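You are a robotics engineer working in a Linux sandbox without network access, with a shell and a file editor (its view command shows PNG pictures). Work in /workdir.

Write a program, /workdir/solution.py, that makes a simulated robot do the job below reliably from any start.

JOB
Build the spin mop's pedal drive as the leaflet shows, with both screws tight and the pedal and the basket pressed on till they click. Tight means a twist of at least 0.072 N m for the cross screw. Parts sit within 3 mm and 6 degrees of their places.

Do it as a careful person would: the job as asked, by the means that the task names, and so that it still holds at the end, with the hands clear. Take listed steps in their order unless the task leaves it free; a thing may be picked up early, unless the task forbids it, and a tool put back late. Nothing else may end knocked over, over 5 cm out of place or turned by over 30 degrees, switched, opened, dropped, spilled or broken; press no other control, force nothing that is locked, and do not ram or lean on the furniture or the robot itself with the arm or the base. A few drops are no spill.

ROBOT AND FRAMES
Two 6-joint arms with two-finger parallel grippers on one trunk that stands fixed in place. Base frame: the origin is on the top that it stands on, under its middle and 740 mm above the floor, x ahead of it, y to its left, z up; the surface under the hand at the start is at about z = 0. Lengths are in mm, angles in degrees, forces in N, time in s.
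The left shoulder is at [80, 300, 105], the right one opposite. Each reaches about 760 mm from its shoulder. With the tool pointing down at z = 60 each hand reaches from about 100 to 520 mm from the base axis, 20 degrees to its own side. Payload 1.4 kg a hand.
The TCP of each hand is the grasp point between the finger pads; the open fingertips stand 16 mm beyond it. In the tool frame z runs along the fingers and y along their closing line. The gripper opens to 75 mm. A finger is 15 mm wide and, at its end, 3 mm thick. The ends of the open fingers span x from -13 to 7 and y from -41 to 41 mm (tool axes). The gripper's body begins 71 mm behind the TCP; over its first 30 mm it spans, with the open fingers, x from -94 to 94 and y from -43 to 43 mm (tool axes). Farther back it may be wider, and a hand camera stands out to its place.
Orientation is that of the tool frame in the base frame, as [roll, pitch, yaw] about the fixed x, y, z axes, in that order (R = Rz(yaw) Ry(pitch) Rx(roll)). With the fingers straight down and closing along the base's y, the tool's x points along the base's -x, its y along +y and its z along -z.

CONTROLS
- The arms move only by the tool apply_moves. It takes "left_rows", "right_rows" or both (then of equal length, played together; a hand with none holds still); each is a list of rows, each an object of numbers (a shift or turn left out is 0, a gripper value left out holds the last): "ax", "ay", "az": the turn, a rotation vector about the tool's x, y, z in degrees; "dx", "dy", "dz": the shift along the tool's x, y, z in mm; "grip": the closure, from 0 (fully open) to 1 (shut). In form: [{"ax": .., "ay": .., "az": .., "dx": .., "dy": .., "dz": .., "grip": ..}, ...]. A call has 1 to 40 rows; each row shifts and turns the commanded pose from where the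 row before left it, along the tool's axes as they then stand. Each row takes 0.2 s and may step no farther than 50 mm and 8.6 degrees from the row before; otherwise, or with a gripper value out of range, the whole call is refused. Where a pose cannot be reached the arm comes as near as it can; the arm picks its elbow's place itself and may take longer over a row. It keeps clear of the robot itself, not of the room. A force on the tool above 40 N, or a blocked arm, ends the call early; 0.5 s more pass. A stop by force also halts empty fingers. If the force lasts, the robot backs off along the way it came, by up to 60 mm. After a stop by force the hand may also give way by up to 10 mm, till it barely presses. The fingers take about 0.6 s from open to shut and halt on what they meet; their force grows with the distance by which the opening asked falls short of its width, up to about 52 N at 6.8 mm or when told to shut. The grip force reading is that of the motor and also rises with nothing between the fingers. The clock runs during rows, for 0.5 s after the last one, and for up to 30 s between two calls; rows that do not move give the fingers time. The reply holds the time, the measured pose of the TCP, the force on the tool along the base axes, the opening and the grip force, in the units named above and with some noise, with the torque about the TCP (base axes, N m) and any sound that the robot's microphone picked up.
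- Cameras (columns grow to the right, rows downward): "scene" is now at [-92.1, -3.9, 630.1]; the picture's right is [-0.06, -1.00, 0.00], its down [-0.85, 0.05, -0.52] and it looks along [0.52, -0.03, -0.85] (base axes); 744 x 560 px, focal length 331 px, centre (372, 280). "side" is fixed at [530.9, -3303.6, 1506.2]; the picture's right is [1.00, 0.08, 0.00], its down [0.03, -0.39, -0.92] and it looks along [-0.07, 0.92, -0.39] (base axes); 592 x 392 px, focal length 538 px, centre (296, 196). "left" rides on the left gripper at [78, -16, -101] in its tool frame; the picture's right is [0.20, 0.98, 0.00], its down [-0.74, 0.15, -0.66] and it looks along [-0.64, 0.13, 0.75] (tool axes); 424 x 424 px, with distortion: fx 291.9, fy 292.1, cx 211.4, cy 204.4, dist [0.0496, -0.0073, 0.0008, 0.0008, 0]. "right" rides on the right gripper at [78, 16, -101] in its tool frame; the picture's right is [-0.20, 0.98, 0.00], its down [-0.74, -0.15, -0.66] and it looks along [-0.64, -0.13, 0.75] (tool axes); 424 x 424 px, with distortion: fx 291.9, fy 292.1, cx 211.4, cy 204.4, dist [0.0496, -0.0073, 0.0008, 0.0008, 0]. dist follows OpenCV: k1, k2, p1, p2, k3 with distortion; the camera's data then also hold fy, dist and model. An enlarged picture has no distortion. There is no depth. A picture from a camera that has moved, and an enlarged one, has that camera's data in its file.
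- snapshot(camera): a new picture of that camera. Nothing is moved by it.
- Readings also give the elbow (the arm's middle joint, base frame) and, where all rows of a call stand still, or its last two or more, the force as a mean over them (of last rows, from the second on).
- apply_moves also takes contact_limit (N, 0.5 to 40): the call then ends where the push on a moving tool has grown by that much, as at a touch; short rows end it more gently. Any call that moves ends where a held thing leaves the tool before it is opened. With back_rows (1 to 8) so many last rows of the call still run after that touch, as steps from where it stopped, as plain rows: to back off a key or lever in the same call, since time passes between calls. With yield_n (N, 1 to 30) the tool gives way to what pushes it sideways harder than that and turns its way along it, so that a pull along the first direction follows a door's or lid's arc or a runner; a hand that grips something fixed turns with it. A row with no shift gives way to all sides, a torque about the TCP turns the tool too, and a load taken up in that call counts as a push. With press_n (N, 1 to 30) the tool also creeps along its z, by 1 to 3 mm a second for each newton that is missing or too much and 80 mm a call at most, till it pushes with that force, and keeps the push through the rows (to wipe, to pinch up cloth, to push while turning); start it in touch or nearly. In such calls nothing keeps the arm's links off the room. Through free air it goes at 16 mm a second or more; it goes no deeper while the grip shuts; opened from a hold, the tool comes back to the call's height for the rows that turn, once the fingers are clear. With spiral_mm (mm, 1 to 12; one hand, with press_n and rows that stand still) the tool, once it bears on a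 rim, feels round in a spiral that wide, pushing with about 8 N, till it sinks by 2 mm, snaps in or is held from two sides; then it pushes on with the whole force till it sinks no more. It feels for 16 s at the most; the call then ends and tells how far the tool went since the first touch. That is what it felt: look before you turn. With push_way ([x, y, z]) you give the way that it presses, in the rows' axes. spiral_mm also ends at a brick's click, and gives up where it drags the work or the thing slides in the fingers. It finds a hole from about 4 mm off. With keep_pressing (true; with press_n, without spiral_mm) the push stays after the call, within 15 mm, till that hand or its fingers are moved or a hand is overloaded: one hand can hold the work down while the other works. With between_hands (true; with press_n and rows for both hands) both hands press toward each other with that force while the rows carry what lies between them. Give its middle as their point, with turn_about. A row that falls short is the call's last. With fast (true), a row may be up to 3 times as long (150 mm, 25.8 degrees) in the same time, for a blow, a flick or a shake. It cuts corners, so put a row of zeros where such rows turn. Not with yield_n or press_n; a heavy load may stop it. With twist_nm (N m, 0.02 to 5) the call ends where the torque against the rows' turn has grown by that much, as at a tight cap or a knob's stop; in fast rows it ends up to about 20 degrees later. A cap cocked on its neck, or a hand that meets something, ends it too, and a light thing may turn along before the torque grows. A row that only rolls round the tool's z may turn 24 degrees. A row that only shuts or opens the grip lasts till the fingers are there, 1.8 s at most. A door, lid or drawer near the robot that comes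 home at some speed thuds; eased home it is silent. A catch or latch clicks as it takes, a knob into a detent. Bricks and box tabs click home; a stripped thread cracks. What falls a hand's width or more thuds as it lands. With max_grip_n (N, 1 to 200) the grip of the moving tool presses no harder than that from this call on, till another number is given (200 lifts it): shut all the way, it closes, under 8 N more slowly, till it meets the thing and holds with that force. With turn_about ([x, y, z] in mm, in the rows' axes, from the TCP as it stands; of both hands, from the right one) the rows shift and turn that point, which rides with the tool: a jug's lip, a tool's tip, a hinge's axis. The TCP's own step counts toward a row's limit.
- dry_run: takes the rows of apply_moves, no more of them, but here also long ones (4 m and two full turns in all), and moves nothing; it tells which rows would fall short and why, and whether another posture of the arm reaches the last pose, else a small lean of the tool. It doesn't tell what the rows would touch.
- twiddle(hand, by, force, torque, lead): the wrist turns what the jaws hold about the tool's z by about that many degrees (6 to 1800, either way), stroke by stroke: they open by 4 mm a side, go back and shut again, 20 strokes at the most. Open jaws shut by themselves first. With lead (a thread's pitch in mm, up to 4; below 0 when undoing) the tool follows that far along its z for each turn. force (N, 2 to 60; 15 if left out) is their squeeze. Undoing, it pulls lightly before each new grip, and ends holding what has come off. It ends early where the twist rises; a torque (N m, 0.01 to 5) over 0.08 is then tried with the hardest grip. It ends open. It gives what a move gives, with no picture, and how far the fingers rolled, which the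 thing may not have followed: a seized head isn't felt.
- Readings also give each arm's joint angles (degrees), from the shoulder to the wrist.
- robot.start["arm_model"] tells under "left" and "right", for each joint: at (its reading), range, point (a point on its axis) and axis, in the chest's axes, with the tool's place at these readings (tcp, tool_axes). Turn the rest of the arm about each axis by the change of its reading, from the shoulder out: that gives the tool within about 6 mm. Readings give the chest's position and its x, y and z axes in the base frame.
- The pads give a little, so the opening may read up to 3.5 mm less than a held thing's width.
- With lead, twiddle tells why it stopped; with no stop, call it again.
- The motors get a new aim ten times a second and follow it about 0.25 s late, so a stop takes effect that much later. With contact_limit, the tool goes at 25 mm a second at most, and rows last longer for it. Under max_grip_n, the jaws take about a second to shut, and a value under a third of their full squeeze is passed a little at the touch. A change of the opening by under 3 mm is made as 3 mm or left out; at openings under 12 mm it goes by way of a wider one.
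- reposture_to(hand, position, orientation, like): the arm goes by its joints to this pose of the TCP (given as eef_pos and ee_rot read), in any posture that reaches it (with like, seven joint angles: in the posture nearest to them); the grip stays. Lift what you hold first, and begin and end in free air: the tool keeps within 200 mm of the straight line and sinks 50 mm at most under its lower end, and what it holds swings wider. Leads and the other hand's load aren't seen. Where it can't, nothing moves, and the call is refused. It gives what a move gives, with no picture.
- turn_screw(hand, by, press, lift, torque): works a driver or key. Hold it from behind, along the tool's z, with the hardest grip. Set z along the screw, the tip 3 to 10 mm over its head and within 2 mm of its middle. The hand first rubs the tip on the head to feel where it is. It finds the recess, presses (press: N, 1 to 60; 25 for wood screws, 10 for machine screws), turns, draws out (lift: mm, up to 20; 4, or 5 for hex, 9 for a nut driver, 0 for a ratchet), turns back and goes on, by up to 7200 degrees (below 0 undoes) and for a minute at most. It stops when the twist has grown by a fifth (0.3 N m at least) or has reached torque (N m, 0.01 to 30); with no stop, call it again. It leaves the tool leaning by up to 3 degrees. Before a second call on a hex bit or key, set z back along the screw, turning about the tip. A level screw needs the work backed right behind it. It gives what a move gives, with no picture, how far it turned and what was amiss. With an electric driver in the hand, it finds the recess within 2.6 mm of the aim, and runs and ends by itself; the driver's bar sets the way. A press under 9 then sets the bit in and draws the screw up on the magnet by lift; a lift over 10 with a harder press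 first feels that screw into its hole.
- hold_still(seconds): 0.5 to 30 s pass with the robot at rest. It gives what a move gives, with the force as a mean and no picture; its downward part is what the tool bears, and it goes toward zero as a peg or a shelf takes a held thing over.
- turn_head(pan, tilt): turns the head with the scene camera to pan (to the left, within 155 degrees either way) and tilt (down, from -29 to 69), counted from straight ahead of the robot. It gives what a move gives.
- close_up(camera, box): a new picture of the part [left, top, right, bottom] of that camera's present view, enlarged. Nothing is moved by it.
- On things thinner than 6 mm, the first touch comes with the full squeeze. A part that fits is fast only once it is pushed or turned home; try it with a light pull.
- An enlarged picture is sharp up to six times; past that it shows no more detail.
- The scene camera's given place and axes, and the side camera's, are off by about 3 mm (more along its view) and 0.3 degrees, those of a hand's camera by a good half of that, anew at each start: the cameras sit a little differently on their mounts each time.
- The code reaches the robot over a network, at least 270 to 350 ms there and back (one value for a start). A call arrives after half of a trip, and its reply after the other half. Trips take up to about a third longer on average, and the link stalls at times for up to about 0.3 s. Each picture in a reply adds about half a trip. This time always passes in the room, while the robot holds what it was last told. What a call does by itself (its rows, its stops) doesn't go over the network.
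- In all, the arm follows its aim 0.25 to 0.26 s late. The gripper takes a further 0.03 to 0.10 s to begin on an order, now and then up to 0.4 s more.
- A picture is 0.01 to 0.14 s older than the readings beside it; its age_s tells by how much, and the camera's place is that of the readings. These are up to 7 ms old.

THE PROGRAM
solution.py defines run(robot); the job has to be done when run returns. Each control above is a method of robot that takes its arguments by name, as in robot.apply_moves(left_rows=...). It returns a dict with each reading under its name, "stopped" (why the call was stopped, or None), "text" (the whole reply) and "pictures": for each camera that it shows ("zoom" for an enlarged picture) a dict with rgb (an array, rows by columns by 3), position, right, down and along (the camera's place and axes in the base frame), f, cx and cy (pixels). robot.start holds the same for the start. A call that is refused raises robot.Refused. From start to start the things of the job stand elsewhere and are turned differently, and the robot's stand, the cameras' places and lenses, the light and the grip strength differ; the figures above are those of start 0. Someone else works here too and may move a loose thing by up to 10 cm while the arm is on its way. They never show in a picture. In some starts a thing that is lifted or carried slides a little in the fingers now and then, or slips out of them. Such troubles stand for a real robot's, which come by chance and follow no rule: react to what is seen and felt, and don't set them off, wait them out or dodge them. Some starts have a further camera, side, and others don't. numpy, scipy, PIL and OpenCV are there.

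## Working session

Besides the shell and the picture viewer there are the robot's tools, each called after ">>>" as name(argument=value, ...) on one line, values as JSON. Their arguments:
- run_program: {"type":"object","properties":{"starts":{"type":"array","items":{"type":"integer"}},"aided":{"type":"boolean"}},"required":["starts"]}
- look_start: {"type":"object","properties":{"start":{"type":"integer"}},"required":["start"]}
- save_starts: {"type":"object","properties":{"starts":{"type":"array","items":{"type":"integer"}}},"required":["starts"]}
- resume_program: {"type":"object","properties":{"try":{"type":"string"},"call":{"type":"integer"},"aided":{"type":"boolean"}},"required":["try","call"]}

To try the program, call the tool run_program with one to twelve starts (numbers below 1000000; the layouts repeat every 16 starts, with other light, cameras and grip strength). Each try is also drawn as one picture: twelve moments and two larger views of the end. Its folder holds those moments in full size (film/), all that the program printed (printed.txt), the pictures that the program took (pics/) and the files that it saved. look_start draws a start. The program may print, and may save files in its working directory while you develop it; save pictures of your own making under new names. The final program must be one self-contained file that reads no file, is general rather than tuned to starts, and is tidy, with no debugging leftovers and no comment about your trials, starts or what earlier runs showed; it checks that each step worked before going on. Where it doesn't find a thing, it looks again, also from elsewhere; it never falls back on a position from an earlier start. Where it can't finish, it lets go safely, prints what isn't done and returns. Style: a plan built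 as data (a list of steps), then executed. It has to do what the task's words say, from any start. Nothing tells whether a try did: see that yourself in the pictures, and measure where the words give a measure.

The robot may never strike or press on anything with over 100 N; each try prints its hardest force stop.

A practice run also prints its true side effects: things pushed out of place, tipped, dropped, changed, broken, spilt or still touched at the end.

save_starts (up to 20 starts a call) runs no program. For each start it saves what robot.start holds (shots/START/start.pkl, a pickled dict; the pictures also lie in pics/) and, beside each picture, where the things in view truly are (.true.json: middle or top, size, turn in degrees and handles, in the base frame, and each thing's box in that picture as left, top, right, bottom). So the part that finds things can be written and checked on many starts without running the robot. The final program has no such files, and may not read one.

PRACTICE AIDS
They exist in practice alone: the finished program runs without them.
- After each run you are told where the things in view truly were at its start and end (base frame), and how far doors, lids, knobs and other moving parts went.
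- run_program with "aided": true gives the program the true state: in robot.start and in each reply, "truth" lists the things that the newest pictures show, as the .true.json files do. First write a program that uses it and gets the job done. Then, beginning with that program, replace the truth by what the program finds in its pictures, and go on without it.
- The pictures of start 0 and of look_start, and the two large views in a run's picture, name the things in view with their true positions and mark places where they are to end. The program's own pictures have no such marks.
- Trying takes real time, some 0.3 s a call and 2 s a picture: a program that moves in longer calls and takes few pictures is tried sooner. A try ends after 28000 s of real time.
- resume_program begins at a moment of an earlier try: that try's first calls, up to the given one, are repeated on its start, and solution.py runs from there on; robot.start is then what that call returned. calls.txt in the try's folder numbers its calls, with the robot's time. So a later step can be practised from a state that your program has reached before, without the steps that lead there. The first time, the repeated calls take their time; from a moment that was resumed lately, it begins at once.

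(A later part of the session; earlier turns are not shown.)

```bash
cd /workdir && cat dev/lg.sh && for s in 5 6 9 10 12 13; do echo "== $s"; grep -v "  fit \|made up" runs/045_start$s/log.txt | sed -n '/STATE 1[45]/,$p' | cut -c1-200 | head -40; done
```

```text
#!/bin/bash
# lg.sh run from to [all]: log lines between call numbers
awk -F'[][]' -v a=${2:-0} -v b=${3:-99999} '/^\[/{split($2,x," "); n=x[1]} n>=a && n<=b' /workdir/runs/$1/log.txt | { if [ -z "$4" ]; then grep -v "  fit "; else cat; fi; } | grep -v '^  File\|^    \|^$' | sed -E 's/([0-9]\.[0-9]{2})[0-9]+/\1/g; s/  +/ /g' | cut -c1-200
== 5
[268 423s] === STATE 14 pedal wall 15.2
[270 423s] pedal direct 4.323840932433065 relay inf
[280 443s] settled after 1
[285 450s] pick short 0.014557930261243968 miss [-0.89  0.12 -2.71]
[286 451s] closed 31.0
[291 457s] pedal right tilt 38.781700183140586 q [ 41.   0.  30. -60. -22. -32.]
[298 473s] settled after 5
[298 473s] lined up 9 [ 0.  -0.  11.9  0.3 -0.4  0.1]
[302 479s] sunk 4.0 [ 0.8  0.2  7.9 -0.3 -0.   0. ] [-2.8 -1.8  5.2]
[308 488s] settled after 2
[308 488s] lined up 9 [ 1.   0.7 13.2  0.8 -0.8  0.2]
[311 492s] sunk 4.0 [-1.1 -1.1  4.6 -0.1  0.3  0.1] [-0.4  0.   1.3]
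[311 492s] === STATE pedal on wall 18.6
[313 495s] sunk -3 [ 1.1  0.1  3.5 -0.4  0.3  0.1] [-2.3 -2.2  5. ]
[314 497s] press 8 [-0.5 -0.3  1.8 -0.2  0.2  0.2] [-0.2 -0.5  9.7] False
[315 498s] press 12 [-0.7 -1.3  1.4 -0.2  0.1 -0. ] [-0.7 -0.2 13.1] False
[316 500s]   reply apply_moves {'heard': 'snap'}
[316 500s] press 16 [-2.3 -2.6 -0.3 -0.6  0.5  0.1] [ 0.1 -0.6 15.9] True
[320 506s] === STATE 15 basket wall 19.6
[324 510s] basket direct 3.0314561513831952 relay inf
[332 528s] settled after 3
[336 534s] pick short 0.7858336950177716 miss [ 0.06  0.11 -0.86]
[337 536s] closed 15.0
[343 547s] basket right tilt 19.85852621398288 q [ 34.  51. -58. -10.   6.  12.]
[347 553s] settled after 1
[347 553s] lined up 18 [ 0.   0.1 19.1 -0.4  0.2 -0. ]
[351 559s] sunk 13.0 [-0.2 -1.9 16.5 -0.2  0.1 -0. ] [0.7 1.6 1.8]
[356 566s] settled after 1
[356 566s] lined up 18 [ 0.  -0.5 28.1 -1.  -0.2  0.2]
[360 572s] sunk 13.0 [-0.1  0.6 10.3  0.8 -0.5 -0.1] [5.3 2.8 1.8]
[360 572s] === STATE basket on wall 22.4
[367 583s] sunk -3 [-0.7 -1.5  2.   1.8 -0.7 -0.1] [-3.3 -0.8  3.6]
[368 585s] press 8 [-0.3  0.6  0.4 -0.1 -0.3 -0. ] [-0.3 -0.7  7. ] False
[369 586s] press 12 [0.2 1.4 0.2 0.2 0.  0. ] [-5.7 -3.5  6.6] False
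[370 588s] press 16 [ 0.2  2.1 -0.5  0.3  0.   0.1] [ 1.   0.7 13.9] False
[371 590s]   reply apply_moves {'heard': 'snap'}
[371 590s] press 20 [ 0.6  3.4 -2.5  0.6 -0.1  0.1] [-3.1 -1.3 16.5] True
[375 597s] === STATE end wall 23.8
[376 601s] cpu 44.878385672 rss 260
== 6
[230 367s] === STATE 14 pedal wall 13.1
[232 367s] pedal direct inf relay 11.184558289887349
[238 379s] settled after 1
[244 388s] pick short -4.0744317638787475 miss [-2.42 -1.05  3.61]
[245 389s] closed 49.1
[259 410s] pedal direct 2.7087072409695154 relay inf
[267 426s] settled after 3
[273 434s] pick short -1.1839092652030931 miss [0.18 0.91 1.15]
[274 436s] closed 31.0
[279 445s] pedal right tilt 0.22962708018838848 q [-12.   5.  21. -26.   2. -82.]
[281 448s] settled after 0
[281 448s] lined up 9 [ 0.4  2.2 15.4  1.2 -0.2 -0.2]
[285 454s] sunk 4.0 [-0.1 -1.5  3.9 -1.3  0.2 -0.1] [-0.3  0.4  1.3]
[285 454s] === STATE pedal on wall 16.5
[288 458s] sunk -3 [-0.2 -1.1  1.6 -2.1  0.5 -0. ] [-2.9  0.2  6.9]
[288 458s] press 8 [-0.2 -1.1  1.6 -2.1  0.5 -0. ] [-2.9  0.2  6.9] False
[288 458s] press 12 [-0.2 -1.1  1.6 -2.1  0.5 -0. ] [-2.9  0.2  6.9] False
[288 458s] press 16 [-0.2 -1.1  1.6 -2.1  0.5 -0. ] [-2.9  0.2  6.9] False
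[288 458s] press 20 [-0.2 -1.1  1.6 -2.1  0.5 -0. ] [-2.9  0.2  6.9] False
[288 458s] press 24 [-0.2 -1.1  1.6 -2.1  0.5 -0. ] [-2.9  0.2  6.9] False
[296 470s] settled after 1
[301 477s] on top -2.014969423970985
[302 479s] press on top 16 [ 1.23 -0.05 12.87] [-0.6 -0.3 14.9] False
[303 480s]   reply apply_moves {'heard': 'snap'}
[303 480s] press on top 21 [ 1.59 -0.41 11.69] [-0.2 -0.3 19.2] True
[306 485s] === STATE 15 basket wall 18.6
[308 485s] basket direct 2.5612336005198966 relay inf
[315 499s] settled after 2
[320 505s] pick short -0.532813012417666 miss [ 0.27 -0.4   0.3 ]
[321 506s] closed 15.3
[327 515s] basket right tilt 13.844873848656485 q [-19.  23. -13. -22.  -5. -30.]
[332 524s] settled after 3
[332 524s] lined up 18 [ 0.4 -0.7 23.8 -1.   0.   0.1]
[337 531s] sunk 13.0 [-0.2  0.4 10.1  0.8  1.   0.1] [-2.   1.1 -0.7]
[337 531s] === STATE basket on wall 21.0
[342 538s] sunk -3 [ 0.5 -1.1  2.2  1.8  1.5  0.1] [-2.3 -0.2  4.9]
[342 538s] press 8 [ 0.5 -1.1  2.2  1.8  1.5  0.1] [-2.3 -0.2  4.9] False
[342 538s] press 12 [ 0.5 -1.1  2.2  1.8  1.5  0.1] [-2.3 -0.2  4.9] False
[342 538s] press 16 [ 0.5 -1.1  2.2  1.8  1.5  0.1] [-2.3 -0.2  4.9] False
[342 538s] press 20 [ 0.5 -1.1  2.2  1.8  1.5  0.1] [-2.3 -0.2  4.9] False
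== 9
[247 392s] === STATE 14 pedal wall 13.9
[249 392s] pedal direct 4.67894433690508 relay inf
[257 406s] settled after 0
[262 414s] pick short -2.0171035630432 miss [1.76 0.22 2.45]
[263 415s] closed 31.0
[268 421s] pedal right tilt 31.158797105736404 q [ 43.  -5.  34. -52. -20. -38.]
[274 433s] settled after 3
[274 433s] lined up 9 [-1.1 -1.2 14.1 -1.2  1.2  0.1]
[277 437s] sunk 4.0 [ 0.7  1.3  3.3  0.5 -0.4  0. ] [1.8 0.7 0.4]
[277 437s] === STATE pedal on wall 15.7
[279 440s] sunk -3 [-0.5  0.1  2.5  0.4 -0.4 -0. ] [-3.3 -1.8  3.5]
[280 441s] press 8 [ 0.2  0.4  2.2  0.3 -0.3  0. ] [0.9 0.6 8.4] False
[281 443s] press 12 [ 1.   0.6  1.6  0.2 -0.3 -0. ] [ 2.1  0.2 11.9] False
[282 445s] press 16 [ 2.   1.7  0.9  0.3 -0.5  0. ] [ 0.1  0.3 13.9] False
[283 446s]   reply apply_moves {'heard': 'snap'}
[283 446s] press 20 [ 3.1  2.6 -0.9  0.5 -0.7  0. ] [-0.2 -0.8 15.4] True
[287 452s] === STATE 15 basket wall 16.7
[291 456s] basket direct 3.1841290354293457 relay inf
[297 468s] settled after 1
[302 475s] pick short -3.878586423823382 miss [ 3.85 -0.74  2.17]
[303 476s] closed 15.1
[309 486s] basket right tilt 24.64488239060712 q [ 34.  29. -19. -28.  17.  38.]
[314 496s] settled after 3
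[314 496s] lined up 18 [-0.  -0.6 21.8 -0.3  0.5 -0. ]
[317 500s] sunk 13.0 [ 0.1 -0.2 12.9  0.5 -0.2 -0.1] [-1.9 -1.1  0. ]
[317 500s] === STATE basket on wall 19.1
[323 508s] sunk -3 [-0.7 -0.6  2.   1.6 -1.2 -0. ] [-3.5 -1.5  4.2]
[324 510s] press 8 [ 0.3  1.1  1.4  0.5 -0.1  0. ] [2.1 1.  8.2] False
[325 512s] press 12 [ 0.6  1.5  0.8  0.4 -0.1 -0. ] [ 1.1  0.  10.5] False
[326 513s] press 16 [ 0.5  2.3 -0.3  0.7 -0.3 -0.1] [-1.1  0.7 13.9] False
[327 515s]   reply apply_moves {'heard': 'snap'}
[327 515s] press 20 [ 1.2  3.7 -2.1  0.9 -0.5 -0.1] [ 0.7  1.1 19.2] True
[331 523s] === STATE end wall 20.7
[332 526s] cpu 41.366420964 rss 267
== 10
[262 392s] === STATE 14 pedal wall 13.9
[264 392s] pedal direct 3.1100718387948545 relay inf
[272 408s] settled after 3
[276 413s] pick short 0.6474192640930685 miss [-0.19 -0.72 -0.86]
[277 414s] closed 30.7
[282 421s] pedal left tilt 20.86767899684094 q [-54.  44. -36. -21.  18.  52.]
[285 427s] settled after 1
[285 427s] lined up 9 [-0.5  0.3 13.6  0.3  0.5  0.2]
[288 431s] sunk 4.0 [ 0.2 -1.   4.1 -0.5 -0.1  0. ] [-4.2  6.7 -1.5]
[288 431s] === STATE pedal on wall 15.3
[292 437s] sunk -3 [ 0.  -0.   1.8 -0.9 -0.3  0. ] [-0.8  3.2  4. ]
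[292 437s] press 8 [ 0.  -0.   1.8 -0.9 -0.3  0. ] [-0.8  3.2  4. ] False
[292 437s] press 12 [ 0.  -0.   1.8 -0.9 -0.3  0. ] [-0.8  3.2  4. ] False
[292 437s] press 16 [ 0.  -0.   1.8 -0.9 -0.3  0. ] [-0.8  3.2  4. ] False
[292 437s] press 20 [ 0.  -0.   1.8 -0.9 -0.3  0. ] [-0.8  3.2  4. ] False
[292 437s] press 24 [ 0.  -0.   1.8 -0.9 -0.3  0. ] [-0.8  3.2  4. ] False
[301 450s] settled after 1
[306 457s] on top -0.7417068473983868
[307 459s]   reply apply_moves {'heard': 'snap'}
[307 459s] press on top 16 [ 2.35 -1.38 11.78] [ 2.3 -3.  15.1] True
[310 463s] === STATE 15 basket wall 17.1
[314 467s] basket direct 3.0871910118224735 relay inf
[322 484s] settled after 2
[327 490s] pick short -0.26756162552466023 miss [ 0.54 -0.32 -0.13]
[328 491s] closed 15.2
[334 502s] basket right tilt 24.479444276490238 q [ 36.  46. -49. -20.   4.   9.]
[341 515s] settled after 4
[341 515s] lined up 18 [ 0.4  0.3 23.4 -0.5  0.  -0.1]
[344 519s] sunk 13.0 [ 0.   1.7 11.6  0.8 -0.  -0.1] [2.2 0.9 2. ]
[344 519s] === STATE basket on wall 19.9
[348 525s] sunk -3 [-0.6 -0.5  2.8  1.5 -0.1 -0.2] [0.  0.  2.9]
[348 525s] press 8 [-0.6 -0.5  2.8  1.5 -0.1 -0.2] [0.  0.  2.9] False
[348 525s] press 12 [-0.6 -0.5  2.8  1.5 -0.1 -0.2] [0.  0.  2.9] False
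[348 525s] press 16 [-0.6 -0.5  2.8  1.5 -0.1 -0.2] [0.  0.  2.9] False
[348 525s] press 20 [-0.6 -0.5  2.8  1.5 -0.1 -0.2] [0.  0.  2.9] False
[348 525s] press 24 [-0.6 -0.5  2.8  1.5 -0.1 -0.2] [0.  0.  2.9] False
[355 539s] settled after 1
[360 546s] on top 1.1221447463871925
[361 547s]   reply apply_moves {'heard': 'snap'}
[361 547s] press on top 16 [ 0.55  0.06 19.94] [ 0.6  0.9 16.2] True
== 12
[238 380s] === STATE 14 pedal wall 13.7
[240 380s] pedal direct 2.243613818827768 relay inf
[247 394s] settled after 1
[252 401s] pick short -0.4183956125028061 miss [ 0.53 -0.17  0.09]
[253 402s] closed 31.0
[258 407s] pedal right tilt 7.375178753986879 q [ 43.  32. -16. -24.   4.  32.]
[261 413s] settled after 1
[261 413s] lined up 9 [ 1.1 -1.1 16.2 -1.  -0.4 -0.1]
[265 418s] sunk 4.0 [-0.8  0.3  2.7  0.2  1.4  0.1] [-2.  -2.   0.3]
[265 418s] === STATE pedal on wall 15.2
[269 424s] sunk -3 [-0.2  0.   1.5  0.5  1.8  0.1] [-3.1 -2.7  4.1]
[270 426s] press 8 [-0.1  0.1  0.7 -0.2  0.7  0.1] [3.1 4.  8.8] False
[271 427s] press 12 [ 0.1  0.5 -0.5 -0.1  0.5  0. ] [-0.8 -1.2 10. ] False
[272 429s]   reply apply_moves {'heard': 'snap'}
[272 429s] press 16 [-0.6  0.8 -1.8  0.2  0.4 -0. ] [-0.3  0.9 14.3] True
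[277 436s] === STATE 15 basket wall 16.4
[279 436s] basket direct 2.54457010095638 relay inf
[286 450s] settled after 2
[291 456s] pick short 0.0028895173385805606 miss [-0.49  0.01  0.11]
[292 458s] closed 15.2
[298 467s] basket right tilt 19.93220153982016 q [ 59.  35. -32. -22. -10. -29.]
[303 476s] settled after 3
[303 476s] lined up 18 [ 0.6  0.5 25.  -0.  -0.2 -0.1]
[310 486s] sunk 13.0 [-1.3 -0.9  5.5 -0.9  1.7 -0.1] [-5.3 -6.8 -3.1]
[310 486s] === STATE basket on wall 19.2
[313 490s] sunk -3 [ 1.   0.2  2.8 -0.9  1.7 -0.1] [-2.9 -2.9  1.6]
[314 492s] press 8 [-1.1 -0.4  0.6  0.1 -0.  -0.1] [2.3 3.7 9.5] False
[315 493s] press 12 [-1.9 -0.2 -0.2  0.2  0.1  0.2] [-1.2 -1.4  8.4] False
[316 495s] press 16 [-2.   0.  -0.5  0.2  0.3  0.2] [-0.6 -0.2 12.5] False
[317 496s]   reply apply_moves {'heard': 'snap'}
[317 496s] press 20 [-2.7 -0.6 -2.2  0.   0.5  0.1] [-1.1 -1.4 16.1] True
[321 503s] === STATE end wall 20.5
[322 507s] cpu 36.266075153 rss 241
== 13
[228 366s] === STATE 15 basket wall 12.6
[230 366s] basket direct 2.3277739201212224 relay inf
[238 385s] settled after 2
[243 392s] pick short -0.1995086298687383 miss [-0.1   0.13 -0.24]
[244 393s] closed 15.2
[245 395s]   reply apply_moves {'stopped': 'stopped in row 6 (right hand): the held thing left the tool; the commanded pose is now the measured one', 'stopped in row 6 (right hand)': 'the held thing l
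[245 395s] TROUBLE the right arm was stopped: stopped in row 6 (right hand): the held thing left the tool; the commanded pose is now the measured one 
[300 469s] basket direct 5.200086605688394 relay inf
[306 483s] settled after 1
[311 490s] pick short -2.452320186169242 miss [1.8  0.37 1.97]
[312 491s] closed 15.4
[318 501s] basket right tilt 14.154100002853848 q [ 30.  29. -21. -21.   4.  13.]
[325 515s] settled after 5
[325 515s] lined up 18 [-0.2 -0.4 24.  -0.4  0.1 -0. ]
[330 522s] sunk 13.0 [ 0.3  1.9 10.   1.8 -0.5 -0.1] [-2.  -2.4 -0.5]
[330 522s] === STATE basket on wall 19.3
[334 528s] sunk -3 [-0.4 -0.3  2.5  2.3 -0.6 -0. ] [-0.1  1.   4.3]
[335 530s] press 8 [ 0.2  1.3  1.   0.5 -0.2  0. ] [2.1 2.5 8.5] False
[336 532s] press 12 [ 0.4  1.7  0.5  0.4 -0.2  0. ] [ 2.2  1.1 12.2] False
[337 533s] press 16 [ 0.3  2.1 -0.5  0.4 -0.1  0. ] [-1.3 -1.7 13.7] False
[338 535s]   reply apply_moves {'heard': 'snap'}
[338 535s] press 20 [ 0.5  2.1 -1.5  0.5 -0.2  0.1] [ 0.9  0.7 18.8] True
[342 542s] === STATE 14 pedal wall 20.7
[346 546s] pedal direct 4.6227084999188985 relay inf
[355 565s] settled after 1
[360 572s] pick short 0.10320377394095814 miss [ 0.1   0.78 -0.3 ]
[361 573s] closed 31.0
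[366 580s] pedal right tilt 30.641342331457395 q [ 32. -14.  41. -52. -15. -31.]
[370 589s] settled after 2
[370 589s] lined up 9 [ 1.5  1.  14.5  1.2 -0.6 -0.1]
[374 595s] sunk 4.0 [-0.8 -0.8  4.1 -0.1  1.2 -0.2] [ 0.2 -1.4  0.5]
[374 595s] === STATE pedal on wall 22.7
[377 599s] sunk -3 [ 1.4  0.3  2.  -0.5  1.7 -0.2] [-4.3 -1.7  6.5]
[378 601s] press 8 [-0.3 -0.   1.2  0.1  0.2 -0.1] [2.9 1.4 7.1] False
[379 602s] press 12 [-1.6 -0.3  0.4  0.1  0.2  0. ] [-0.2 -0.8 10. ] False
[380 604s] press 16 [-2.8 -0.9 -0.2  0.1  0.3 -0. ] [-0.6 -0.9 14.7] False
[381 606s]   reply apply_moves {'heard': 'snap'}
[381 606s] press 20 [-3.7 -1.4 -1.5 -0.   0.5 -0. ] [ 2.5  1.  16.4] True
[385 612s] === STATE end wall 23.8
[386 615s] cpu 57.118083754 rss 258
```

```bash
cd /workdir && cat src/m_job.py
```

```text
# ---------------------------------------------------------------- putting the drive together

@dataclass
class Step:
    """One line of the plan: what is done with which part, and what shows that it has worked, if the action does not see to that.
    The part's seat is given on its host, with the number of turns about z that suit it alike, the height over it at which the part
    first meets something, the height from which it is let down, the part that it must fit to, and how far off it may end."""
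    text: str
    action: object
    check: object
    part: str
    host: str = "housing"
    seat: tuple = None
    turns: int = 1
    entry: float = 0.0
    lift: float = 0.0
    mate: str = None
    play: tuple = (2.5, 2.5, 3.0)
    grasp: Grasp = None


class Builder(Handler):
    """Puts the parts in their places. SPIN is how far the assembly turns along whenever a screw comes to its end."""
    SEATED, LOOSE = doubt([1.5, 1.5, 0.2], [0.2, 0.2, 2]), doubt([1.5, 1.5, 2], [1.5, 1.5, 3])
    SPIN = radians(7)
    NUDGES = (0, 0), (0, 0), (0.9, 0), (-0.9, 0), (0, 0.9), (0, -0.9)

    def __init__(self, robot, plan):
        super().__init__(robot)
        self.plan = plan

    def seats(self, step):
        """The poses on its host in which a part fits to its mate as that now lies."""
        at, phase = np.array(step.seat, float), 0.0
        mate = self.things.get(step.mate)
        if mate and mate.parent is self.things[step.host]:
            yaw = yaw_of(mate.place)
            phase = {"spindle": pi + pi / 12 - yaw * 22 / 12, "white gear": pi / 28 - (yaw - pi) * 10 / 28,
                     "basket": yaw + SQUARE_PHASE, "pedal": yaw}.get(step.part, 0.0)
            if step.part == "spring":
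                at[1] = (carry(mate.place, [0, 57, 0])[1] + INNER_WALL) / 2
            if step.part in ("pedal", "basket"):
                at[:2] = carry(mate.place, [*(PEG if step.part == "pedal" else (0, 0)), 0])[:2]
        return shift(*at) @ spin(phase + np.linspace(0, 2 * pi, step.turns, endpoint=False))

    def seat(self, step):
        """That seat which is turned most like the part."""
        seats, now = self.seats(step), inv(self.things[step.host].pose) @ self.things[step.part].pose
        return seats[np.argmin(np.abs(wrap(yaw_of(seats) - yaw_of(now))))]

    def offset(self, step):
        """The part's shift and turn from its seat."""
        return to_twist(inv(self.things[step.host].pose @ self.seat(step)) @ self.things[step.part].pose)

    # ------------------------------------------------------------ the work's place

    def step_costs(self, step, sites):
        """Roughly how awkward a step would be with the housing at these poses; any hold can be had by way of the table."""
        thing, seats = self.things[step.part], self.seats(step)
        grasp = step.grasp or thing.kind.grasps[0]
        every = 2 if len(seats) > 30 else max(1, len(seats) // 4)
        goals, costs = sites[:, None] @ shift(z=COVER_SEAT * (step.host == "cover")) @ seats[::every], []
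        for arm in self.arms.values():
            picks = np.full(len(grasp.poses), np.inf) if thing.root.place is None else self.pick_costs(arm, thing, grasp)
            picks = np.minimum(picks, thing.kind.patience - 1)
            few = np.argsort(picks)[:10 if grasp.yaws is ANY_WAY else None]
            costs.append(np.concatenate([(picks[few] + goal_costs(arm, goals[k:k + 40], grasp, few, step.lift)).min((1, 2))
                                         for k in range(0, len(goals), 40)]))
        return np.min(costs, axis=0).clip(0, 40)

    def room_for_work(self, sites, *but):
        housing = self.things["housing"]
        return self.room_at(housing, sites, *but, *(thing for thing in self.known() if thing.root is housing.root))

    def ranked(self, step, sites, costs):
        """The order in which sites of the housing suit the steps from this one on, given their costs so far.
        They must still do when the assembly has turned along with its screws."""
        steps = [later for later in dropwhile(lambda done: done.text != step.text, self.plan) if later.seat]
        screwing = [k for k, later in enumerate(steps) if later.host == "cover" and not later.entry] + [len(steps)]
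        spun = sites @ flat(POSTS[0][0], 0, -self.SPIN * (len(screwing) - 1)) @ shift(-POSTS[0][0])
        costs = costs + np.exp(2 - self.room_for_work(spun, *(self.things[later.part] for later in steps[:screwing[0]])) / 14)
        for k, later in enumerate(steps):
            likely = costs < costs.min() + 15
            costs[likely] += np.max([self.step_costs(later, poses[likely]) for poses in (sites, spun)[:1 + (k > screwing[0])]], axis=0)
            costs[~likely] = np.inf
        order = np.argsort(costs)
        say('sites', len(sites), 'stay', costs[0], 'best', costs[order[:3]], sites[order[0]][:2, 3], degrees(yaw_of(sites[order[0]])), [round(float(self.step_costs(s, sites[order[:1]])[0]), 1) for s in steps])
        return order

    def draw_near(self, step):
        """Sets the housing where the hands can best work on it."""
        housing = self.things[step.part]
        sites, room = self.free_spots(housing, 12)
        some = self.dice.permutation(len(sites))[:900]
        sites, costs = sites[some], np.exp(3.2 - room[some] / 14)
        if not housing.parent:
            sites, costs = np.r_[[housing.pose], sites], np.r_[-3, costs]
        order = self.ranked(step, sites, costs)
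        for k in order[:30]:
            if k == 0 and not housing.parent:
                return
            hold = self.choose_hold(housing, sites[k][None], 40, housing.kind.grasps[0])
            if hold.cost < 12:
                self.pick(housing, hold)
                return self.lay_down(hold.arm, hold.goal)
        hold = self.fetch(housing, sites[order[:5]], 40, housing.kind.grasps[0])
        self.lay_down(hold.arm, hold.goal)

    def slide_work(self, step):
        """Slides the assembly over the table, by its cover or a post, to a place nearby that suits the steps from this one on."""
        for arm in self.arms.values():
            if arm.load:
                self.put_aside(arm)
        work = self.things["housing"].root
        moves = self.dice.uniform(-1, 1, (1500, 3)) * [130, 130, 1] * self.dice.uniform(0.3, 1, (1500, 1))
        ways = flat(*(np.r_[work.pose[:2, 3], yaw_of(work.pose)] + np.linspace(0, 1, 7)[:, None] * moves[:, None]).T)
        room = np.array([self.room_for_work(poses) for poses in ways])
        clear = np.flatnonzero(room.min(0) >= min(room[0, 0], 10))[:700]
        sites, costs = ways[-1, clear], np.exp(3.2 - room[-1, clear] / 14) + norm(moves[clear] * [1, 1, 100], axis=1) / 60
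        grasps = work.kind.grasps if work.name == "cover" else [Grasp((*at, 31.5), 3.5, 12, ANY_WAY, force=52) for at in POSTS]
        picks = self.ways(work, grasps)
        for site in sites[self.ranked(step, sites, costs)[:30]] if len(sites) else ():
            hold = cheapest(self.best_hold(arm, work, grasp, cost, site[None] @ work.kind.lie, 12) for (arm, grasp), cost in picks.items())
            if hold.cost < 15:
                self.seize(work, hold)
                with suppress(Trouble):
                    hold.arm.line(raised(hold.goal, -2.5) @ inv(work.place), 6, free=False)
                self.let_go(hold.arm, None)
                return self.see(hold.arm, work, 12)

    # ------------------------------------------------------------ looking at the work

    def looks_at(self, thing, slants=(12, 62)):
        """Three views of a part on the assembly, the first from where the working hand is if that will do."""
        arm = self.arms[self.working]
        arm = self.other(arm) if arm.load else arm
        for again in range(3):
            local = carry(inv(self.camera(arm.hand)), thing.middle)
            slant = degrees(np.arccos(unit(self.camera(arm.hand)[:3, 3] - thing.middle)[2]))
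            if again or norm(local) > 260 or norm(local[:2]) > 0.6 * local[2] or slant < slants[0]:
                self.travel(arm, self.vantage(arm, thing.middle, (160, 210), 2.0 * again, slants))
            self.see(arm, thing.root, 6)
            yield self.picture(arm.hand, thing.middle, thing.kind.shape.radius + 8)

    def is_seated(self, step):
        """Whether the part is seen to lie on its seat."""
        thing, host = self.things[step.part], self.things[step.host]
        if thing.parent is not host:
            return False
        seat = self.seat(step)
        for view in self.looks_at(thing):
            if self.sight_rider(view, thing, [host.pose @ seat, thing.pose], 4, self.LOOSE):
                off = to_twist(inv(seat) @ thing.place)
                say('seated?', rel(self, step))
                if (np.abs(off[:3]) < step.play).all() and np.ptp(np.cross(off[3:], thing.kind.shape.corners) @ UP) < 6:
                    thing.place = seat @ flat(off[0], off[1], off[5])
                    return True
        return False

    def gap_below(self, view, cover, housing):
        """How far the cover is from lying on the housing, or from the height that it would have there if that is not made out."""
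        others, spread = self.hiding(view, housing, cover.middle), doubt([0.3, 0.3, 2], 0.3)
        under = max((fit(view, housing.kind.shape, cover.pose @ shift(z=-COVER_SEAT - gap), spread, 2, others) for gap in (0, 4)), key=lambda f: f.merit)
        say('under', under.merit, (inv(under.pose) @ cover.pose)[2, 3], cover.pose[2, 3], degrees(lean_of(cover.pose)))
        return (inv(under.pose) @ cover.pose if under.merit > self.GOOD else cover.pose)[2, 3] - COVER_SEAT

    def is_closed(self, step):
        """Whether the cover is seen to lie low and level on the housing. From then on it is the cover that shows where both are."""
        cover, housing, arm = self.things[step.part], self.things[step.host], self.arms[self.working]
        for again in range(3 * (cover.parent is housing)):
            self.travel(arm, self.vantage(arm, carry(housing.pose, [-20, -20, 40]), (210, 270), 2.0 * again))
            view = self.picture(arm.hand, housing.middle, 120)
            top = self.fitted(view, cover, [housing.pose @ shift(*step.seat), *cover.turned(UP, 6)], 10, doubt(3, 2))
            if top.merit > self.GOOD:
                cover.place = inv(housing.pose) @ top.pose
                if abs(self.gap_below(view, cover, housing)) < 2.2 and lean_of(top.pose) < radians(1.1):
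                    cover.kind.lie = shift(*step.seat)
                    cover.put(top.pose)
                    housing.put(inv(cover.kind.lie), cover)
                    break
        return housing.parent is cover

    def is_fast(self, step):
        return self.things[step.part].fast and self.things[step.part].parent is self.things[step.host]

    def inspect_mate(self, step):
        """Finds how the part lies that the step's part must fit to."""
        mate = self.things[step.mate]
        turns = spin(radians(np.r_[0:45:6, -42:0:6] if step.part == "basket" else np.zeros(1)))
        if not any(self.sight_rider(view, mate, mate.pose @ turns, 3, self.SEATED) for view in self.looks_at(mate)):
            raise Trouble(f"the {mate.name} cannot be made out")

    # ------------------------------------------------------------ putting parts in

    def over(self, arm, step, height, nudge=(0, 0)):
        """The tool's pose that has the load so high over its seat."""
        return raised(self.things[step.host].pose @ shift(*nudge) @ self.seat(step), height) @ inv(arm.load.place)

    def bring(self, step):
        """Fetches the part and holds it over its seat. Gives the arm."""
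        thing, host = self.things[step.part], self.things[step.host]
        if step.mate and thing.parent is not host:
            self.inspect_mate(step)
        hold = self.fetch(thing, host.pose @ self.seats(step), step.lift, step.grasp or thing.kind.grasps[0])
        arm, seat = hold.arm, inv(host.pose) @ hold.goal
        self.travel(arm, self.peephole(arm, host.root, raised(hold.goal, step.lift) @ inv(thing.place)))
        self.see_load(arm)
        self.see(arm, host.root, 8)
        if norm(thing.pose[:2, 3] - hold.goal[:2, 3]) > 20:
            arm.line(raised(host.pose @ seat, step.lift) @ inv(thing.place))
        say(step.part, arm.hand, 'tilt', degrees(lean_of(arm.pose @ pose(DOWN))), 'q', degrees(arm.q).round())
        return arm

    def line_up(self, arm, step, height, nudge=(0, 0)):
        """Brings the load to where the shoulder alone lets it down to this height over its seat."""
        arm.hover(self.over(arm, step, height, nudge), 6)
        self.see(arm, self.things[step.host].root, 4)
        arm.settle(self.over(arm, step, height, nudge), arm.load.place[:3, 3], arm.load.kind.shape.radius)
        say('lined up', height, rel(self, step))

    def sink_to(self, arm, step, height):
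        """Lets the load down towards this height over its seat, and gives the height at which it stays."""
        stays = height + arm.sink(self.over(arm, step, height), arm.load.place[:3, 3])
        say('sunk', height, rel(self, step), arm.force)
        arm.check_grip()
        return stays

    def thread_on(self, arm, step, depth, beyond=3.0):
        """Lets the load down till it is that deep past its first contact, trying anew while it catches on something."""
        for nudge in self.NUDGES:
            self.line_up(arm, step, step.entry, nudge)
            if self.sink_to(arm, step, step.entry - depth - beyond) < step.entry - depth:
                return
            arm.rise(8)
            self.see_load(arm)
        raise Trouble(f"the {step.part} does not go into its place")

    def leave_on(self, arm, step):
        """Lets go of the load, unless its host has been moved away from under it."""
        host = self.things[step.host]
        self.see(arm, host.root, 4)
        if norm(self.offset(step)[:2]) > 10:
            raise Trouble(f"the {host.name} has moved")
        self.let_go(arm, host)

    def lay_bar(self, step):
        """Lets the bar into its channel and slides it to the front stop, which leaves room for the spring."""
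        arm = self.bring(step)
        self.thread_on(arm, step, 2.5)
        arm.line(self.over(arm, step, 0.2, (0, -4.5)), 1.5, free=False)
        self.leave_on(arm, step)

    def lay_spring(self, step):
        """Lays the spring behind the bar. One that can only be taken by its ends is let go a few mm over its seat."""
        spring, housing = self.things[step.part], self.things[step.host]
        across, endwise = (self.choose_hold(spring, housing.pose @ self.seats(step), step.lift, grasp) for grasp in spring.kind.grasps)
        if across.cost > 25 and endwise.cost < spring.kind.patience:
            step = replace(step, seat=np.add(step.seat, [0, 0, 4]), entry=step.entry - 4, grasp=spring.kind.grasps[1])
        arm = self.bring(step)
        self.thread_on(arm, step, step.entry - 2)
        self.leave_on(arm, step)

    def jiggle(self, arm, step, turns, pivot=(0, 0, 0)):
        """Lets the threaded load down, turning it to and fro about its pivot where it sticks, and gives the height at which it stays.
        'turns' has for some heights the angles, in degrees, that are tried while it is above them."""
        height = self.sink_to(arm, step, -3)
        for level, angle in [(level, angle) for level, angles in turns.items() for angle in radians(angles)]:
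            if height > level:
                about = pose(at=carry(arm.load.pose, pivot))
                arm.line(raised(about @ spin(angle) @ inv(about) @ arm.pose, -2.5), 12, free=False)
                height = self.sink_to(arm, step, -3)
        return height

    def mount_gear(self, step):
        """Threads a gear on its pin, and turns it while its teeth stand on those of its neighbours."""
        arm = self.bring(step)
        self.thread_on(arm, step, 3)
        arm.line(self.over(arm, step, 6), 2.5, free=False)
        self.jiggle(arm, step, {6.5: [7, -14, 25, -36, 45, -50], 3: [2, -4, 4]})
        self.leave_on(arm, step)

    def close_cover(self, step):
        """Lets the cover down over the spindle and its collars over the posts."""
        arm = self.bring(step)
        self.thread_on(arm, step, 3)
        arm.line(self.over(arm, step, 7), 2.5, free=False)
        self.jiggle(arm, step, {1.5: [1.5, -3, 4, -5, 6, -7]}, (PINS["spindle"], AXLE_Y, 0))
        self.leave_on(arm, step)

    def stand_screw(self, step):
        """Lets a screw slide into its hole."""
        arm = self.bring(step)
        self.thread_on(arm, step, 2, 2)
        if self.offset(step)[2] < 1.5:
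            arm.rise(4.5 - self.offset(step)[2])
        self.leave_on(arm, step)

    def press_in_grip(self, arm, step):
        """Sets the load on its peg and presses ever harder till it clicks or would slide in the fingers."""
        thing = arm.load
        self.thread_on(arm, step, 2)
        arm.pressed = thing
        _dump(self, step.part + ' on')
        if self.jiggle(arm, step, {5: [5, -10, 16, -22, 29, -36]}) > 5:
            raise Trouble(f"the {step.part} does not slide on its peg")
        posture = arm.joints_for(self.over(arm, step, 1))
        for force in range(8, 25, 4):
            if not thing.fast:
                arm.push(posture, thing.place[:3, 3], force)
                say('press', force, rel(self, step), arm.force, thing.fast)

    def press_on_top(self, arm, thing):
        """Presses on the middle of a thing with the fingertips, ever harder till it clicks."""
        corner = FINGERTIP + 5 * X * np.clip(-10 * arm.pose[2, 0], -1, 1)
        tool = inv(thing.pose) @ pose(arm.pose[:3, :3], carry(thing.pose, PRESSED_AT[thing.name] * UP)) @ pose(at=-corner)
        arm.set_fingers(7)
        self.see(arm, thing.root, 4)
        arm.hover(thing.pose @ tool, 7)
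        arm.settle(thing.pose @ tool, corner, within=0.9)
        say('on top', arm.sink(raised(thing.pose @ tool, -5), corner, 1.0) - 5)
        posture = arm.q
        for force in range(16, 37, 5):
            if not thing.fast:
                arm.push(posture, corner, force)
                say('press on top', force, carry(inv(thing.pose) @ arm.pose, corner), arm.force, thing.fast)
        arm.relax()
        arm.rise(8)
        arm.line(backed_off(thing, arm.pose, 25), 6)

    def press_on(self, step):
        """Presses a part on its square peg. One that has borne more than any such fit takes need only be seen in its place."""
        thing, host = self.things[step.part], self.things[step.host]
        if not thing.fast:
            self.press_in_grip(self.bring(step), step)
        arm = self.arms[self.working]
        if arm.load:
            self.let_go(arm, host)
        thing.put(self.seat(step), host)
        if not thing.fast:
            self.press_on_top(arm, thing)
            thing.fast = thing.fast or self.is_seated(step)
```

```bash
cd /workdir && cat src/n_screw.py
```

```text
# ---------------------------------------------------------------- the screws

SCREW_HOME, SCREW_RUN = COVER_TOP - SCREW_SHANK, 4.8


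def twirling(swing, tilts=(0,)):
    """The grasp that turns a standing screw by its head, through so many degrees either way."""
    return Grasp((0, 0, SCREW_SHANK), 0, 9.2, (0,), tilts, force=32, swings=tuple(np.linspace(swing, -swing, 5)))


class Fitter(Builder):
    """Runs the screws down with the fingers and tightens them with the screwdriver. The assembly stands free, so
    a screw that can go no further turns it along; pressed down by the screwdriver, that takes about twice the twist asked for."""
    RECESS, TIGHT = 2.5, 0.13
    WHOLE_RUN, LONGEST_RUN = 6.05 * 2 * pi, 7.4 * 2 * pi

    def follow_turn(self, camera, screw):
        """Finds the assembly anew, which may have turned along with a screw, and gives that clockwise turn."""
        cover, about = screw.root, pose(at=screw.middle)
        before = cover.kind.resting(cover.pose)
        view = self.picture(camera, cover.middle, cover.kind.shape.radius + 20)
        starts = about @ spin(-radians(np.r_[0:28:2.5, -2.5])) @ inv(about) @ before
        found = self.fitted(view, cover, starts, 8, doubt([3, 3, 1.5], [0.7, 0.7, 3]))
        if found.merit < 0.4 and found.share > 0.2:
            raise Lost(cover)
        if found.merit > self.GOOD and found.share > 0.12:
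            cover.put(found.pose)
        return -wrap(yaw_of(cover.pose) - yaw_of(before))

    def make_room(self, step, screw):
        """Sees to it that the assembly can turn along with a screw without pushing anything."""
        about = pose(at=screw.middle)
        if self.room_for_work(about @ spin(-1.5 * self.SPIN) @ inv(about) @ self.things["housing"].pose) < 0:
            self.slide_work(step)

    # ------------------------------------------------------------ with the fingers

    def at_head(self, step, turned, offset):
        """The tool's poses that have the fingertips so turned, and so far from where the screw stands in the cover."""
        return pose(turned, carry(self.things[step.host].pose, [*step.seat[:2], COVER_TOP]) + offset) @ pose(at=-FINGERTIP)

    def off_head(self, arm, step, level):
        """How far the fingertips are from the screw, at this height over the cover."""
        return arm.pose[:3, 3] - self.at_head(step, arm.pose[:3, :3], level * UP)[:3, 3]

    def feel_cover(self, arm, step, turned):
        """Lets the open fingers down around the screw's head, with care. Gives the height at which they seem to meet the cover."""
        arm.hover(self.at_head(step, turned, 0), 13)
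        self.follow_turn(arm.hand, self.things[step.part])
        arm.settle(self.at_head(step, turned, 0), FINGERTIP, within=1.2)
        level = arm.sink(self.at_head(step, turned, -7 * UP), FINGERTIP, 0.9) - 7
        arm.relax()
        return level

    def gap_under(self, screw):
        """How high a screw's head should stand over the cover, by how far it has been turned."""
        return SCREW_RUN * np.clip(1 - screw.wound / self.WHOLE_RUN, 0, 1)

    def twirl(self, arm, step, swing, berth):
        """Turns the pinched screw clockwise through one stroke, pressing on it to keep the assembly still, and draws it back
        towards its berth meanwhile. Near the end it turns lightly and a little at a time, till the assembly turns along."""
        screw = self.things[step.part]
        angles = np.linspace(0, radians(2 * swing), int(np.ceil(swing / 4)) + 1)[1:]
        at = carry(arm.pose, FINGERTIP - 0.7 * X * (self.off_head(arm, step, 0) @ arm.pose[:3, 0]))
        ways = at + np.outer(angles / angles[-1], np.r_[np.clip(berth - screw.middle[:2], -3, 3), 0])
        path = arm.joints_for(pose(turn(2, -angles), ways) @ pose(at=-at) @ arm.pose)
        while len(path) and not screw.fast:
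            free = int((self.WHOLE_RUN - screw.wound) / angles[0])
            part, path = np.split(path, [max(free, 1)])
            arm.follow(part + [arm.pushing(posture, FINGERTIP, 4.5 if free > 1 else 0.5) for posture in part], free=False)
            screw.wound += len(part) * angles[0]
            screw.place = shift(*step.seat[:2], SCREW_HOME + self.gap_under(screw))
            if len(path) or free <= 1:
                screw.fast = self.follow_turn(arm.hand, screw) > radians(3.2) and free <= 1
                say('  creep', degrees(screw.wound), arm.twist(at), arm.force, tru(self, arm.hand, screw))

    def run_down(self, step):
        """Turns a standing screw with the fingertips, stroke by stroke, till its head is at the cover."""
        screw, cover = self.things[step.part], self.things[step.host]
        self.make_room(step, screw)
        goals, berth = cover.kind.resting(cover.pose) @ self.seats(step), screw.middle[:2]
        hold = cheapest(self.best_hold(arm, screw, twirling(swing, (0, 6, -6)), 1000 / swing + np.array([0, 4, 4]), goals, step.lift)
                        for arm in self.arms.values() for swing in (108, 102, 96, 84, 66, 45))
        if hold.arm is None:
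            raise Trouble(f"no hand can turn {screw.name}")
        arm, swing = hold.arm, hold.grasp.swings[0]
        back = (hold.goal @ spin(radians(swing) * cos(np.linspace(pi, 0, 16)[1:])) @ hold.tool)[:, :3, :3]
        self.travel(arm, arm.joints_for(self.at_head(step, back[-1], step.lift * UP)), 20)
        self.see(arm, cover, 8)
        arm.grasp, misses, bias, level = hold.grasp, 0, np.zeros(3), self.feel_cover(arm, step, back[-1])
        while misses < 4:
            arm.set_fingers(0, arm.grasp.force)
            misses = 0 if arm.grips else misses + 1
            say('pinch', level, self.off_head(arm, step, level), arm.width, arm.force)
            if arm.grips:
                self.twirl(arm, step, swing, berth)
            if screw.fast or screw.wound > self.LONGEST_RUN:
                self.withdraw(arm, screw, self.GAP)
                return self.see(arm, cover, 8)
            say('  twirled', arm.force, self.off_head(arm, step, level))
            heights, gap = level + np.minimum(8 + 4 * np.arange(len(back)), 15), self.gap_under(screw)
            landing = self.at_head(step, back[-1], (level + 0.5 * gap - 0.8) * UP - bias)
            arm.swoop(arm.joints_for(self.at_head(step, back, np.outer(heights, UP))), landing, 20)
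            screw.wound -= self.follow_turn(arm.hand, screw)
            miss = self.off_head(arm, step, level)
            say('stroke', degrees(screw.wound), 'gap', gap, 'miss', miss, 'bias', bias, arm.force, tru(self, arm.hand, screw))
            bias += 0.5 * np.clip(miss - (0.4 + 0.35 * gap) * UP, [-4, -4, -1], [4, 4, 1.5])
            if misses or norm(miss[:2]) > 2.8 or miss[2] > 1.2 + 0.7 * gap:
                arm.rise(11)
                arm.refresh()
                level = self.feel_cover(arm, step, back[-1])
        raise Trouble(f"the fingers miss the head of {screw.name}")

    def is_down(self, step):
        """Whether the screw has taken the assembly along, or else its head is seen close over the cover."""
        screw, cover = self.things[step.part], self.things[step.host]
        for view in self.looks_at(screw, (35, 62)) if screw.wound > self.LONGEST_RUN and not screw.fast else ():
            if self.sight_rider(view, screw, cover.pose @ shift(*step.seat[:2], SCREW_HOME + np.array([0, 2, 4])), 3, doubt([0.3, 0.3, 2], 1)):
                say('gap', screw.place[:3, 3] - [*step.seat[:2], SCREW_HOME])
                screw.fast, screw.wound = screw.place[2, 3] < SCREW_HOME + 1.2, self.WHOLE_RUN
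                break
        return screw.fast

    # ------------------------------------------------------------ with the screwdriver

    def find_tip(self, view, driver, height=None):
        """Where the view shows the screwdriver's tip, given its height; None if it is not made out."""
        start = driver.pose if height is None else raised(driver.pose, height - driver.pose[2, 3])
        found = locate(view, bit_shape(), [start], 14, doubt([3, 3, 0.1], [3, 3, 0.1]))
        say('  bit', round(found.merit, 2), found.pose[:3, 3] - driver.pose[:3, 3])
        return found.pose[:3, 3] if found.merit > 0.5 else None

    def watch(self, arm, step, height=None):
        """Finds the screw's head and the screwdriver's tip in one picture of the other hand's camera."""
        driver, screw, camera = arm.load, self.things[step.mate], self.other(arm).hand
        arm.check_grip()
        self.follow_turn(camera, screw)
        view = self.picture(camera, driver.pose[:3, 3] + 8 * UP, 55)
        self.sight_rider(view, screw, [screw.root.pose @ shift(*step.seat[:2], SCREW_HOME)], 3, doubt([1.5, 1.5, 0.1], 0.2))
        tip, grip = self.find_tip(view, driver, height), carry(driver.pose, arm.grasp.centre)
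        if tip is not None:
            swing = Rotation.from_rotvec(np.cross(unit(driver.pose[:3, 3] - grip), unit(tip - grip))).as_matrix()
            driver.place = inv(arm.pose) @ pose(swing @ driver.pose[:3, :3], tip)

    def upright(self, arm, step, turned, height, aside=(0, 0)):
        """The tool's poses that have the screwdriver so turned, with its tip so high over the screw's head."""
        return pose(turned, carry(self.things[step.mate].pose, [*aside, SCREW_LENGTH + height])) @ inv(arm.load.place)

    def feel_length(self, arm, step, turned):
        """Finds how far the screwdriver reaches, by touching the cover beside the screw."""
        aside, low = (14, -10 * np.sign(step.seat[1])), SCREW_SHANK - SCREW_LENGTH
        arm.hover(self.upright(arm, step, turned, low, aside), 10)
        self.watch(arm, step)
        if arm.sink(self.upright(arm, step, turned, low - 12, aside), arm.load.place[:3, 3], 1.1) < 1:
            raise Trouble("the screwdriver does not meet the cover")
        arm.relax()
        self.watch(arm, step, carry(self.things[step.mate].pose, [*aside, SCREW_SHANK])[2])
        arm.rise(12)

    def engage(self, arm, step, turned):
        """Sets the bit into the screw's recess."""
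        driver, screw, nudge = arm.load, self.things[step.mate], np.zeros(2)
        for _ in range(8):
            arm.hover(self.upright(arm, step, turned, 0, nudge), 7)
            self.watch(arm, step)
            tip = driver.place[:3, 3]
            arm.settle(self.upright(arm, step, turned, 0, nudge), tip, within=0.9)
            arm.sink(self.upright(arm, step, turned, 2, nudge), tip)
            if norm(carry(inv(screw.pose), driver.pose[:3, 3])[:2] - nudge) > 1.5:
                arm.settle(self.upright(arm, step, turned, 0, nudge), tip, within=0.9)
            arm.sink(self.upright(arm, step, turned, -self.RECESS - 2, nudge), tip, 0.9)
            arm.push(arm.q, tip, 4)
            view = self.picture(self.other(arm).hand, driver.pose[:3, 3] + 8 * UP, 55)
            seen = self.find_tip(view, driver, screw.pose[2, 3] + SCREW_LENGTH - self.RECESS)
            miss = carry(inv(screw.pose), driver.pose[:3, 3] if seen is None else seen)[:2]
            say('engage', miss, 'felt', carry(inv(screw.pose), driver.pose[:3, 3]) - [0, 0, SCREW_LENGTH])
            if norm(miss) < 3:
                return
            nudge = 0.7 * nudge - 0.3 * np.clip(miss, -2.5, 2.5)
            arm.relax()
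            arm.rise(9)
        raise Trouble(f"the bit does not find the recess of {screw.name}")

    def drive(self, arm, step, turns):
        """Turns the engaged bit through one sweep, pressing on it. Tells whether the screw is tight."""
        driver, screw = arm.load, self.things[step.mate]
        at, tip, force, spun = driver.pose[:3, 3], driver.place[:3, 3], 11, 0.0
        for posture in arm.joints_for(pose(turns, at) @ inv(driver.place)):
            arm.push(posture, tip, force)
            spun += self.follow_turn(self.other(arm).hand, screw)
            say('drive', force, degrees(spun), arm.twist(at), driver.pose[:3, 3] - at, arm.force, tru(self, self.other(arm).hand, screw))
            if spun > radians(4):
                if arm.twist(at) > self.TIGHT or force > 12:
                    return True
                force, spun = 16, radians(1)
        return False

    def tighten(self, step):
        """Tightens a screw with the screwdriver in one hand, while the other hand watches."""
        driver, screw, cover = self.things[step.part], self.things[step.mate], self.things[step.host]
        self.make_room(step, screw)
        grasp = driver.kind.grasps[0]
        hold = self.fetch(driver, cover.kind.resting(cover.pose) @ self.seats(step), step.lift, grasp)
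        arm, watcher = hold.arm, self.other(hold.arm)
        turns = (hold.goal @ spin(radians(np.linspace(grasp.swings[0], grasp.swings[-1], 14))))[:, :3, :3]
        self.travel(arm, arm.joints_for(self.upright(arm, step, turns[0], step.lift)))
        arm.station = np.concatenate([arm.joints_for(self.upright(arm, step, turns[[0, 3, 6, 8, 11, 13]], h)) for h in (0, step.lift)])
        self.travel(watcher, self.vantage(watcher, (screw.middle + cover.middle) / 2 + 12 * UP, (200, 450), slants=(35, 60)), 0)
        watcher.station = watcher.q[None]
        self.see(watcher, cover, 8)
        self.watch(arm, step)
        _dump(self, step.mate + ' up')
        self.feel_length(arm, step, turns[0])
        for _ in range(10):
            self.engage(arm, step, turns[0])
            tight = self.drive(arm, step, turns)
            arm.relax()
            arm.rise(step.lift if tight else 12)
            if tight:
                arm.station = watcher.station = None
                return
            arm.follow(arm.joints_for(self.upright(arm, step, turns[::-1], 11)))
        raise Trouble(f"{screw.name} does not get tight")

    def put_back(self, step):
        """Lays a tool where it was taken from."""
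        tool = self.things[step.part]
        spots = shift(*np.r_[[[0, 0]], ring(0, 0, 15, 8)].T) @ tool.home
        room = self.room_at(tool, spots)
        hold = self.fetch(tool, spots[room >= min(room.max(), 20)], 40, tool.kind.grasps[-1])
        self.lay_down(hold.arm, hold.goal)

    def is_back(self, step):
        tool = self.things[step.part]
        if tool.home is None or tool.parent:
            return not tool.parent
        return norm(tool.middle - carry(tool.home, tool.kind.shape.centre)) < 35 and tool.pose[:3, 2] @ tool.home[:3, 2] > cos(radians(20))
```

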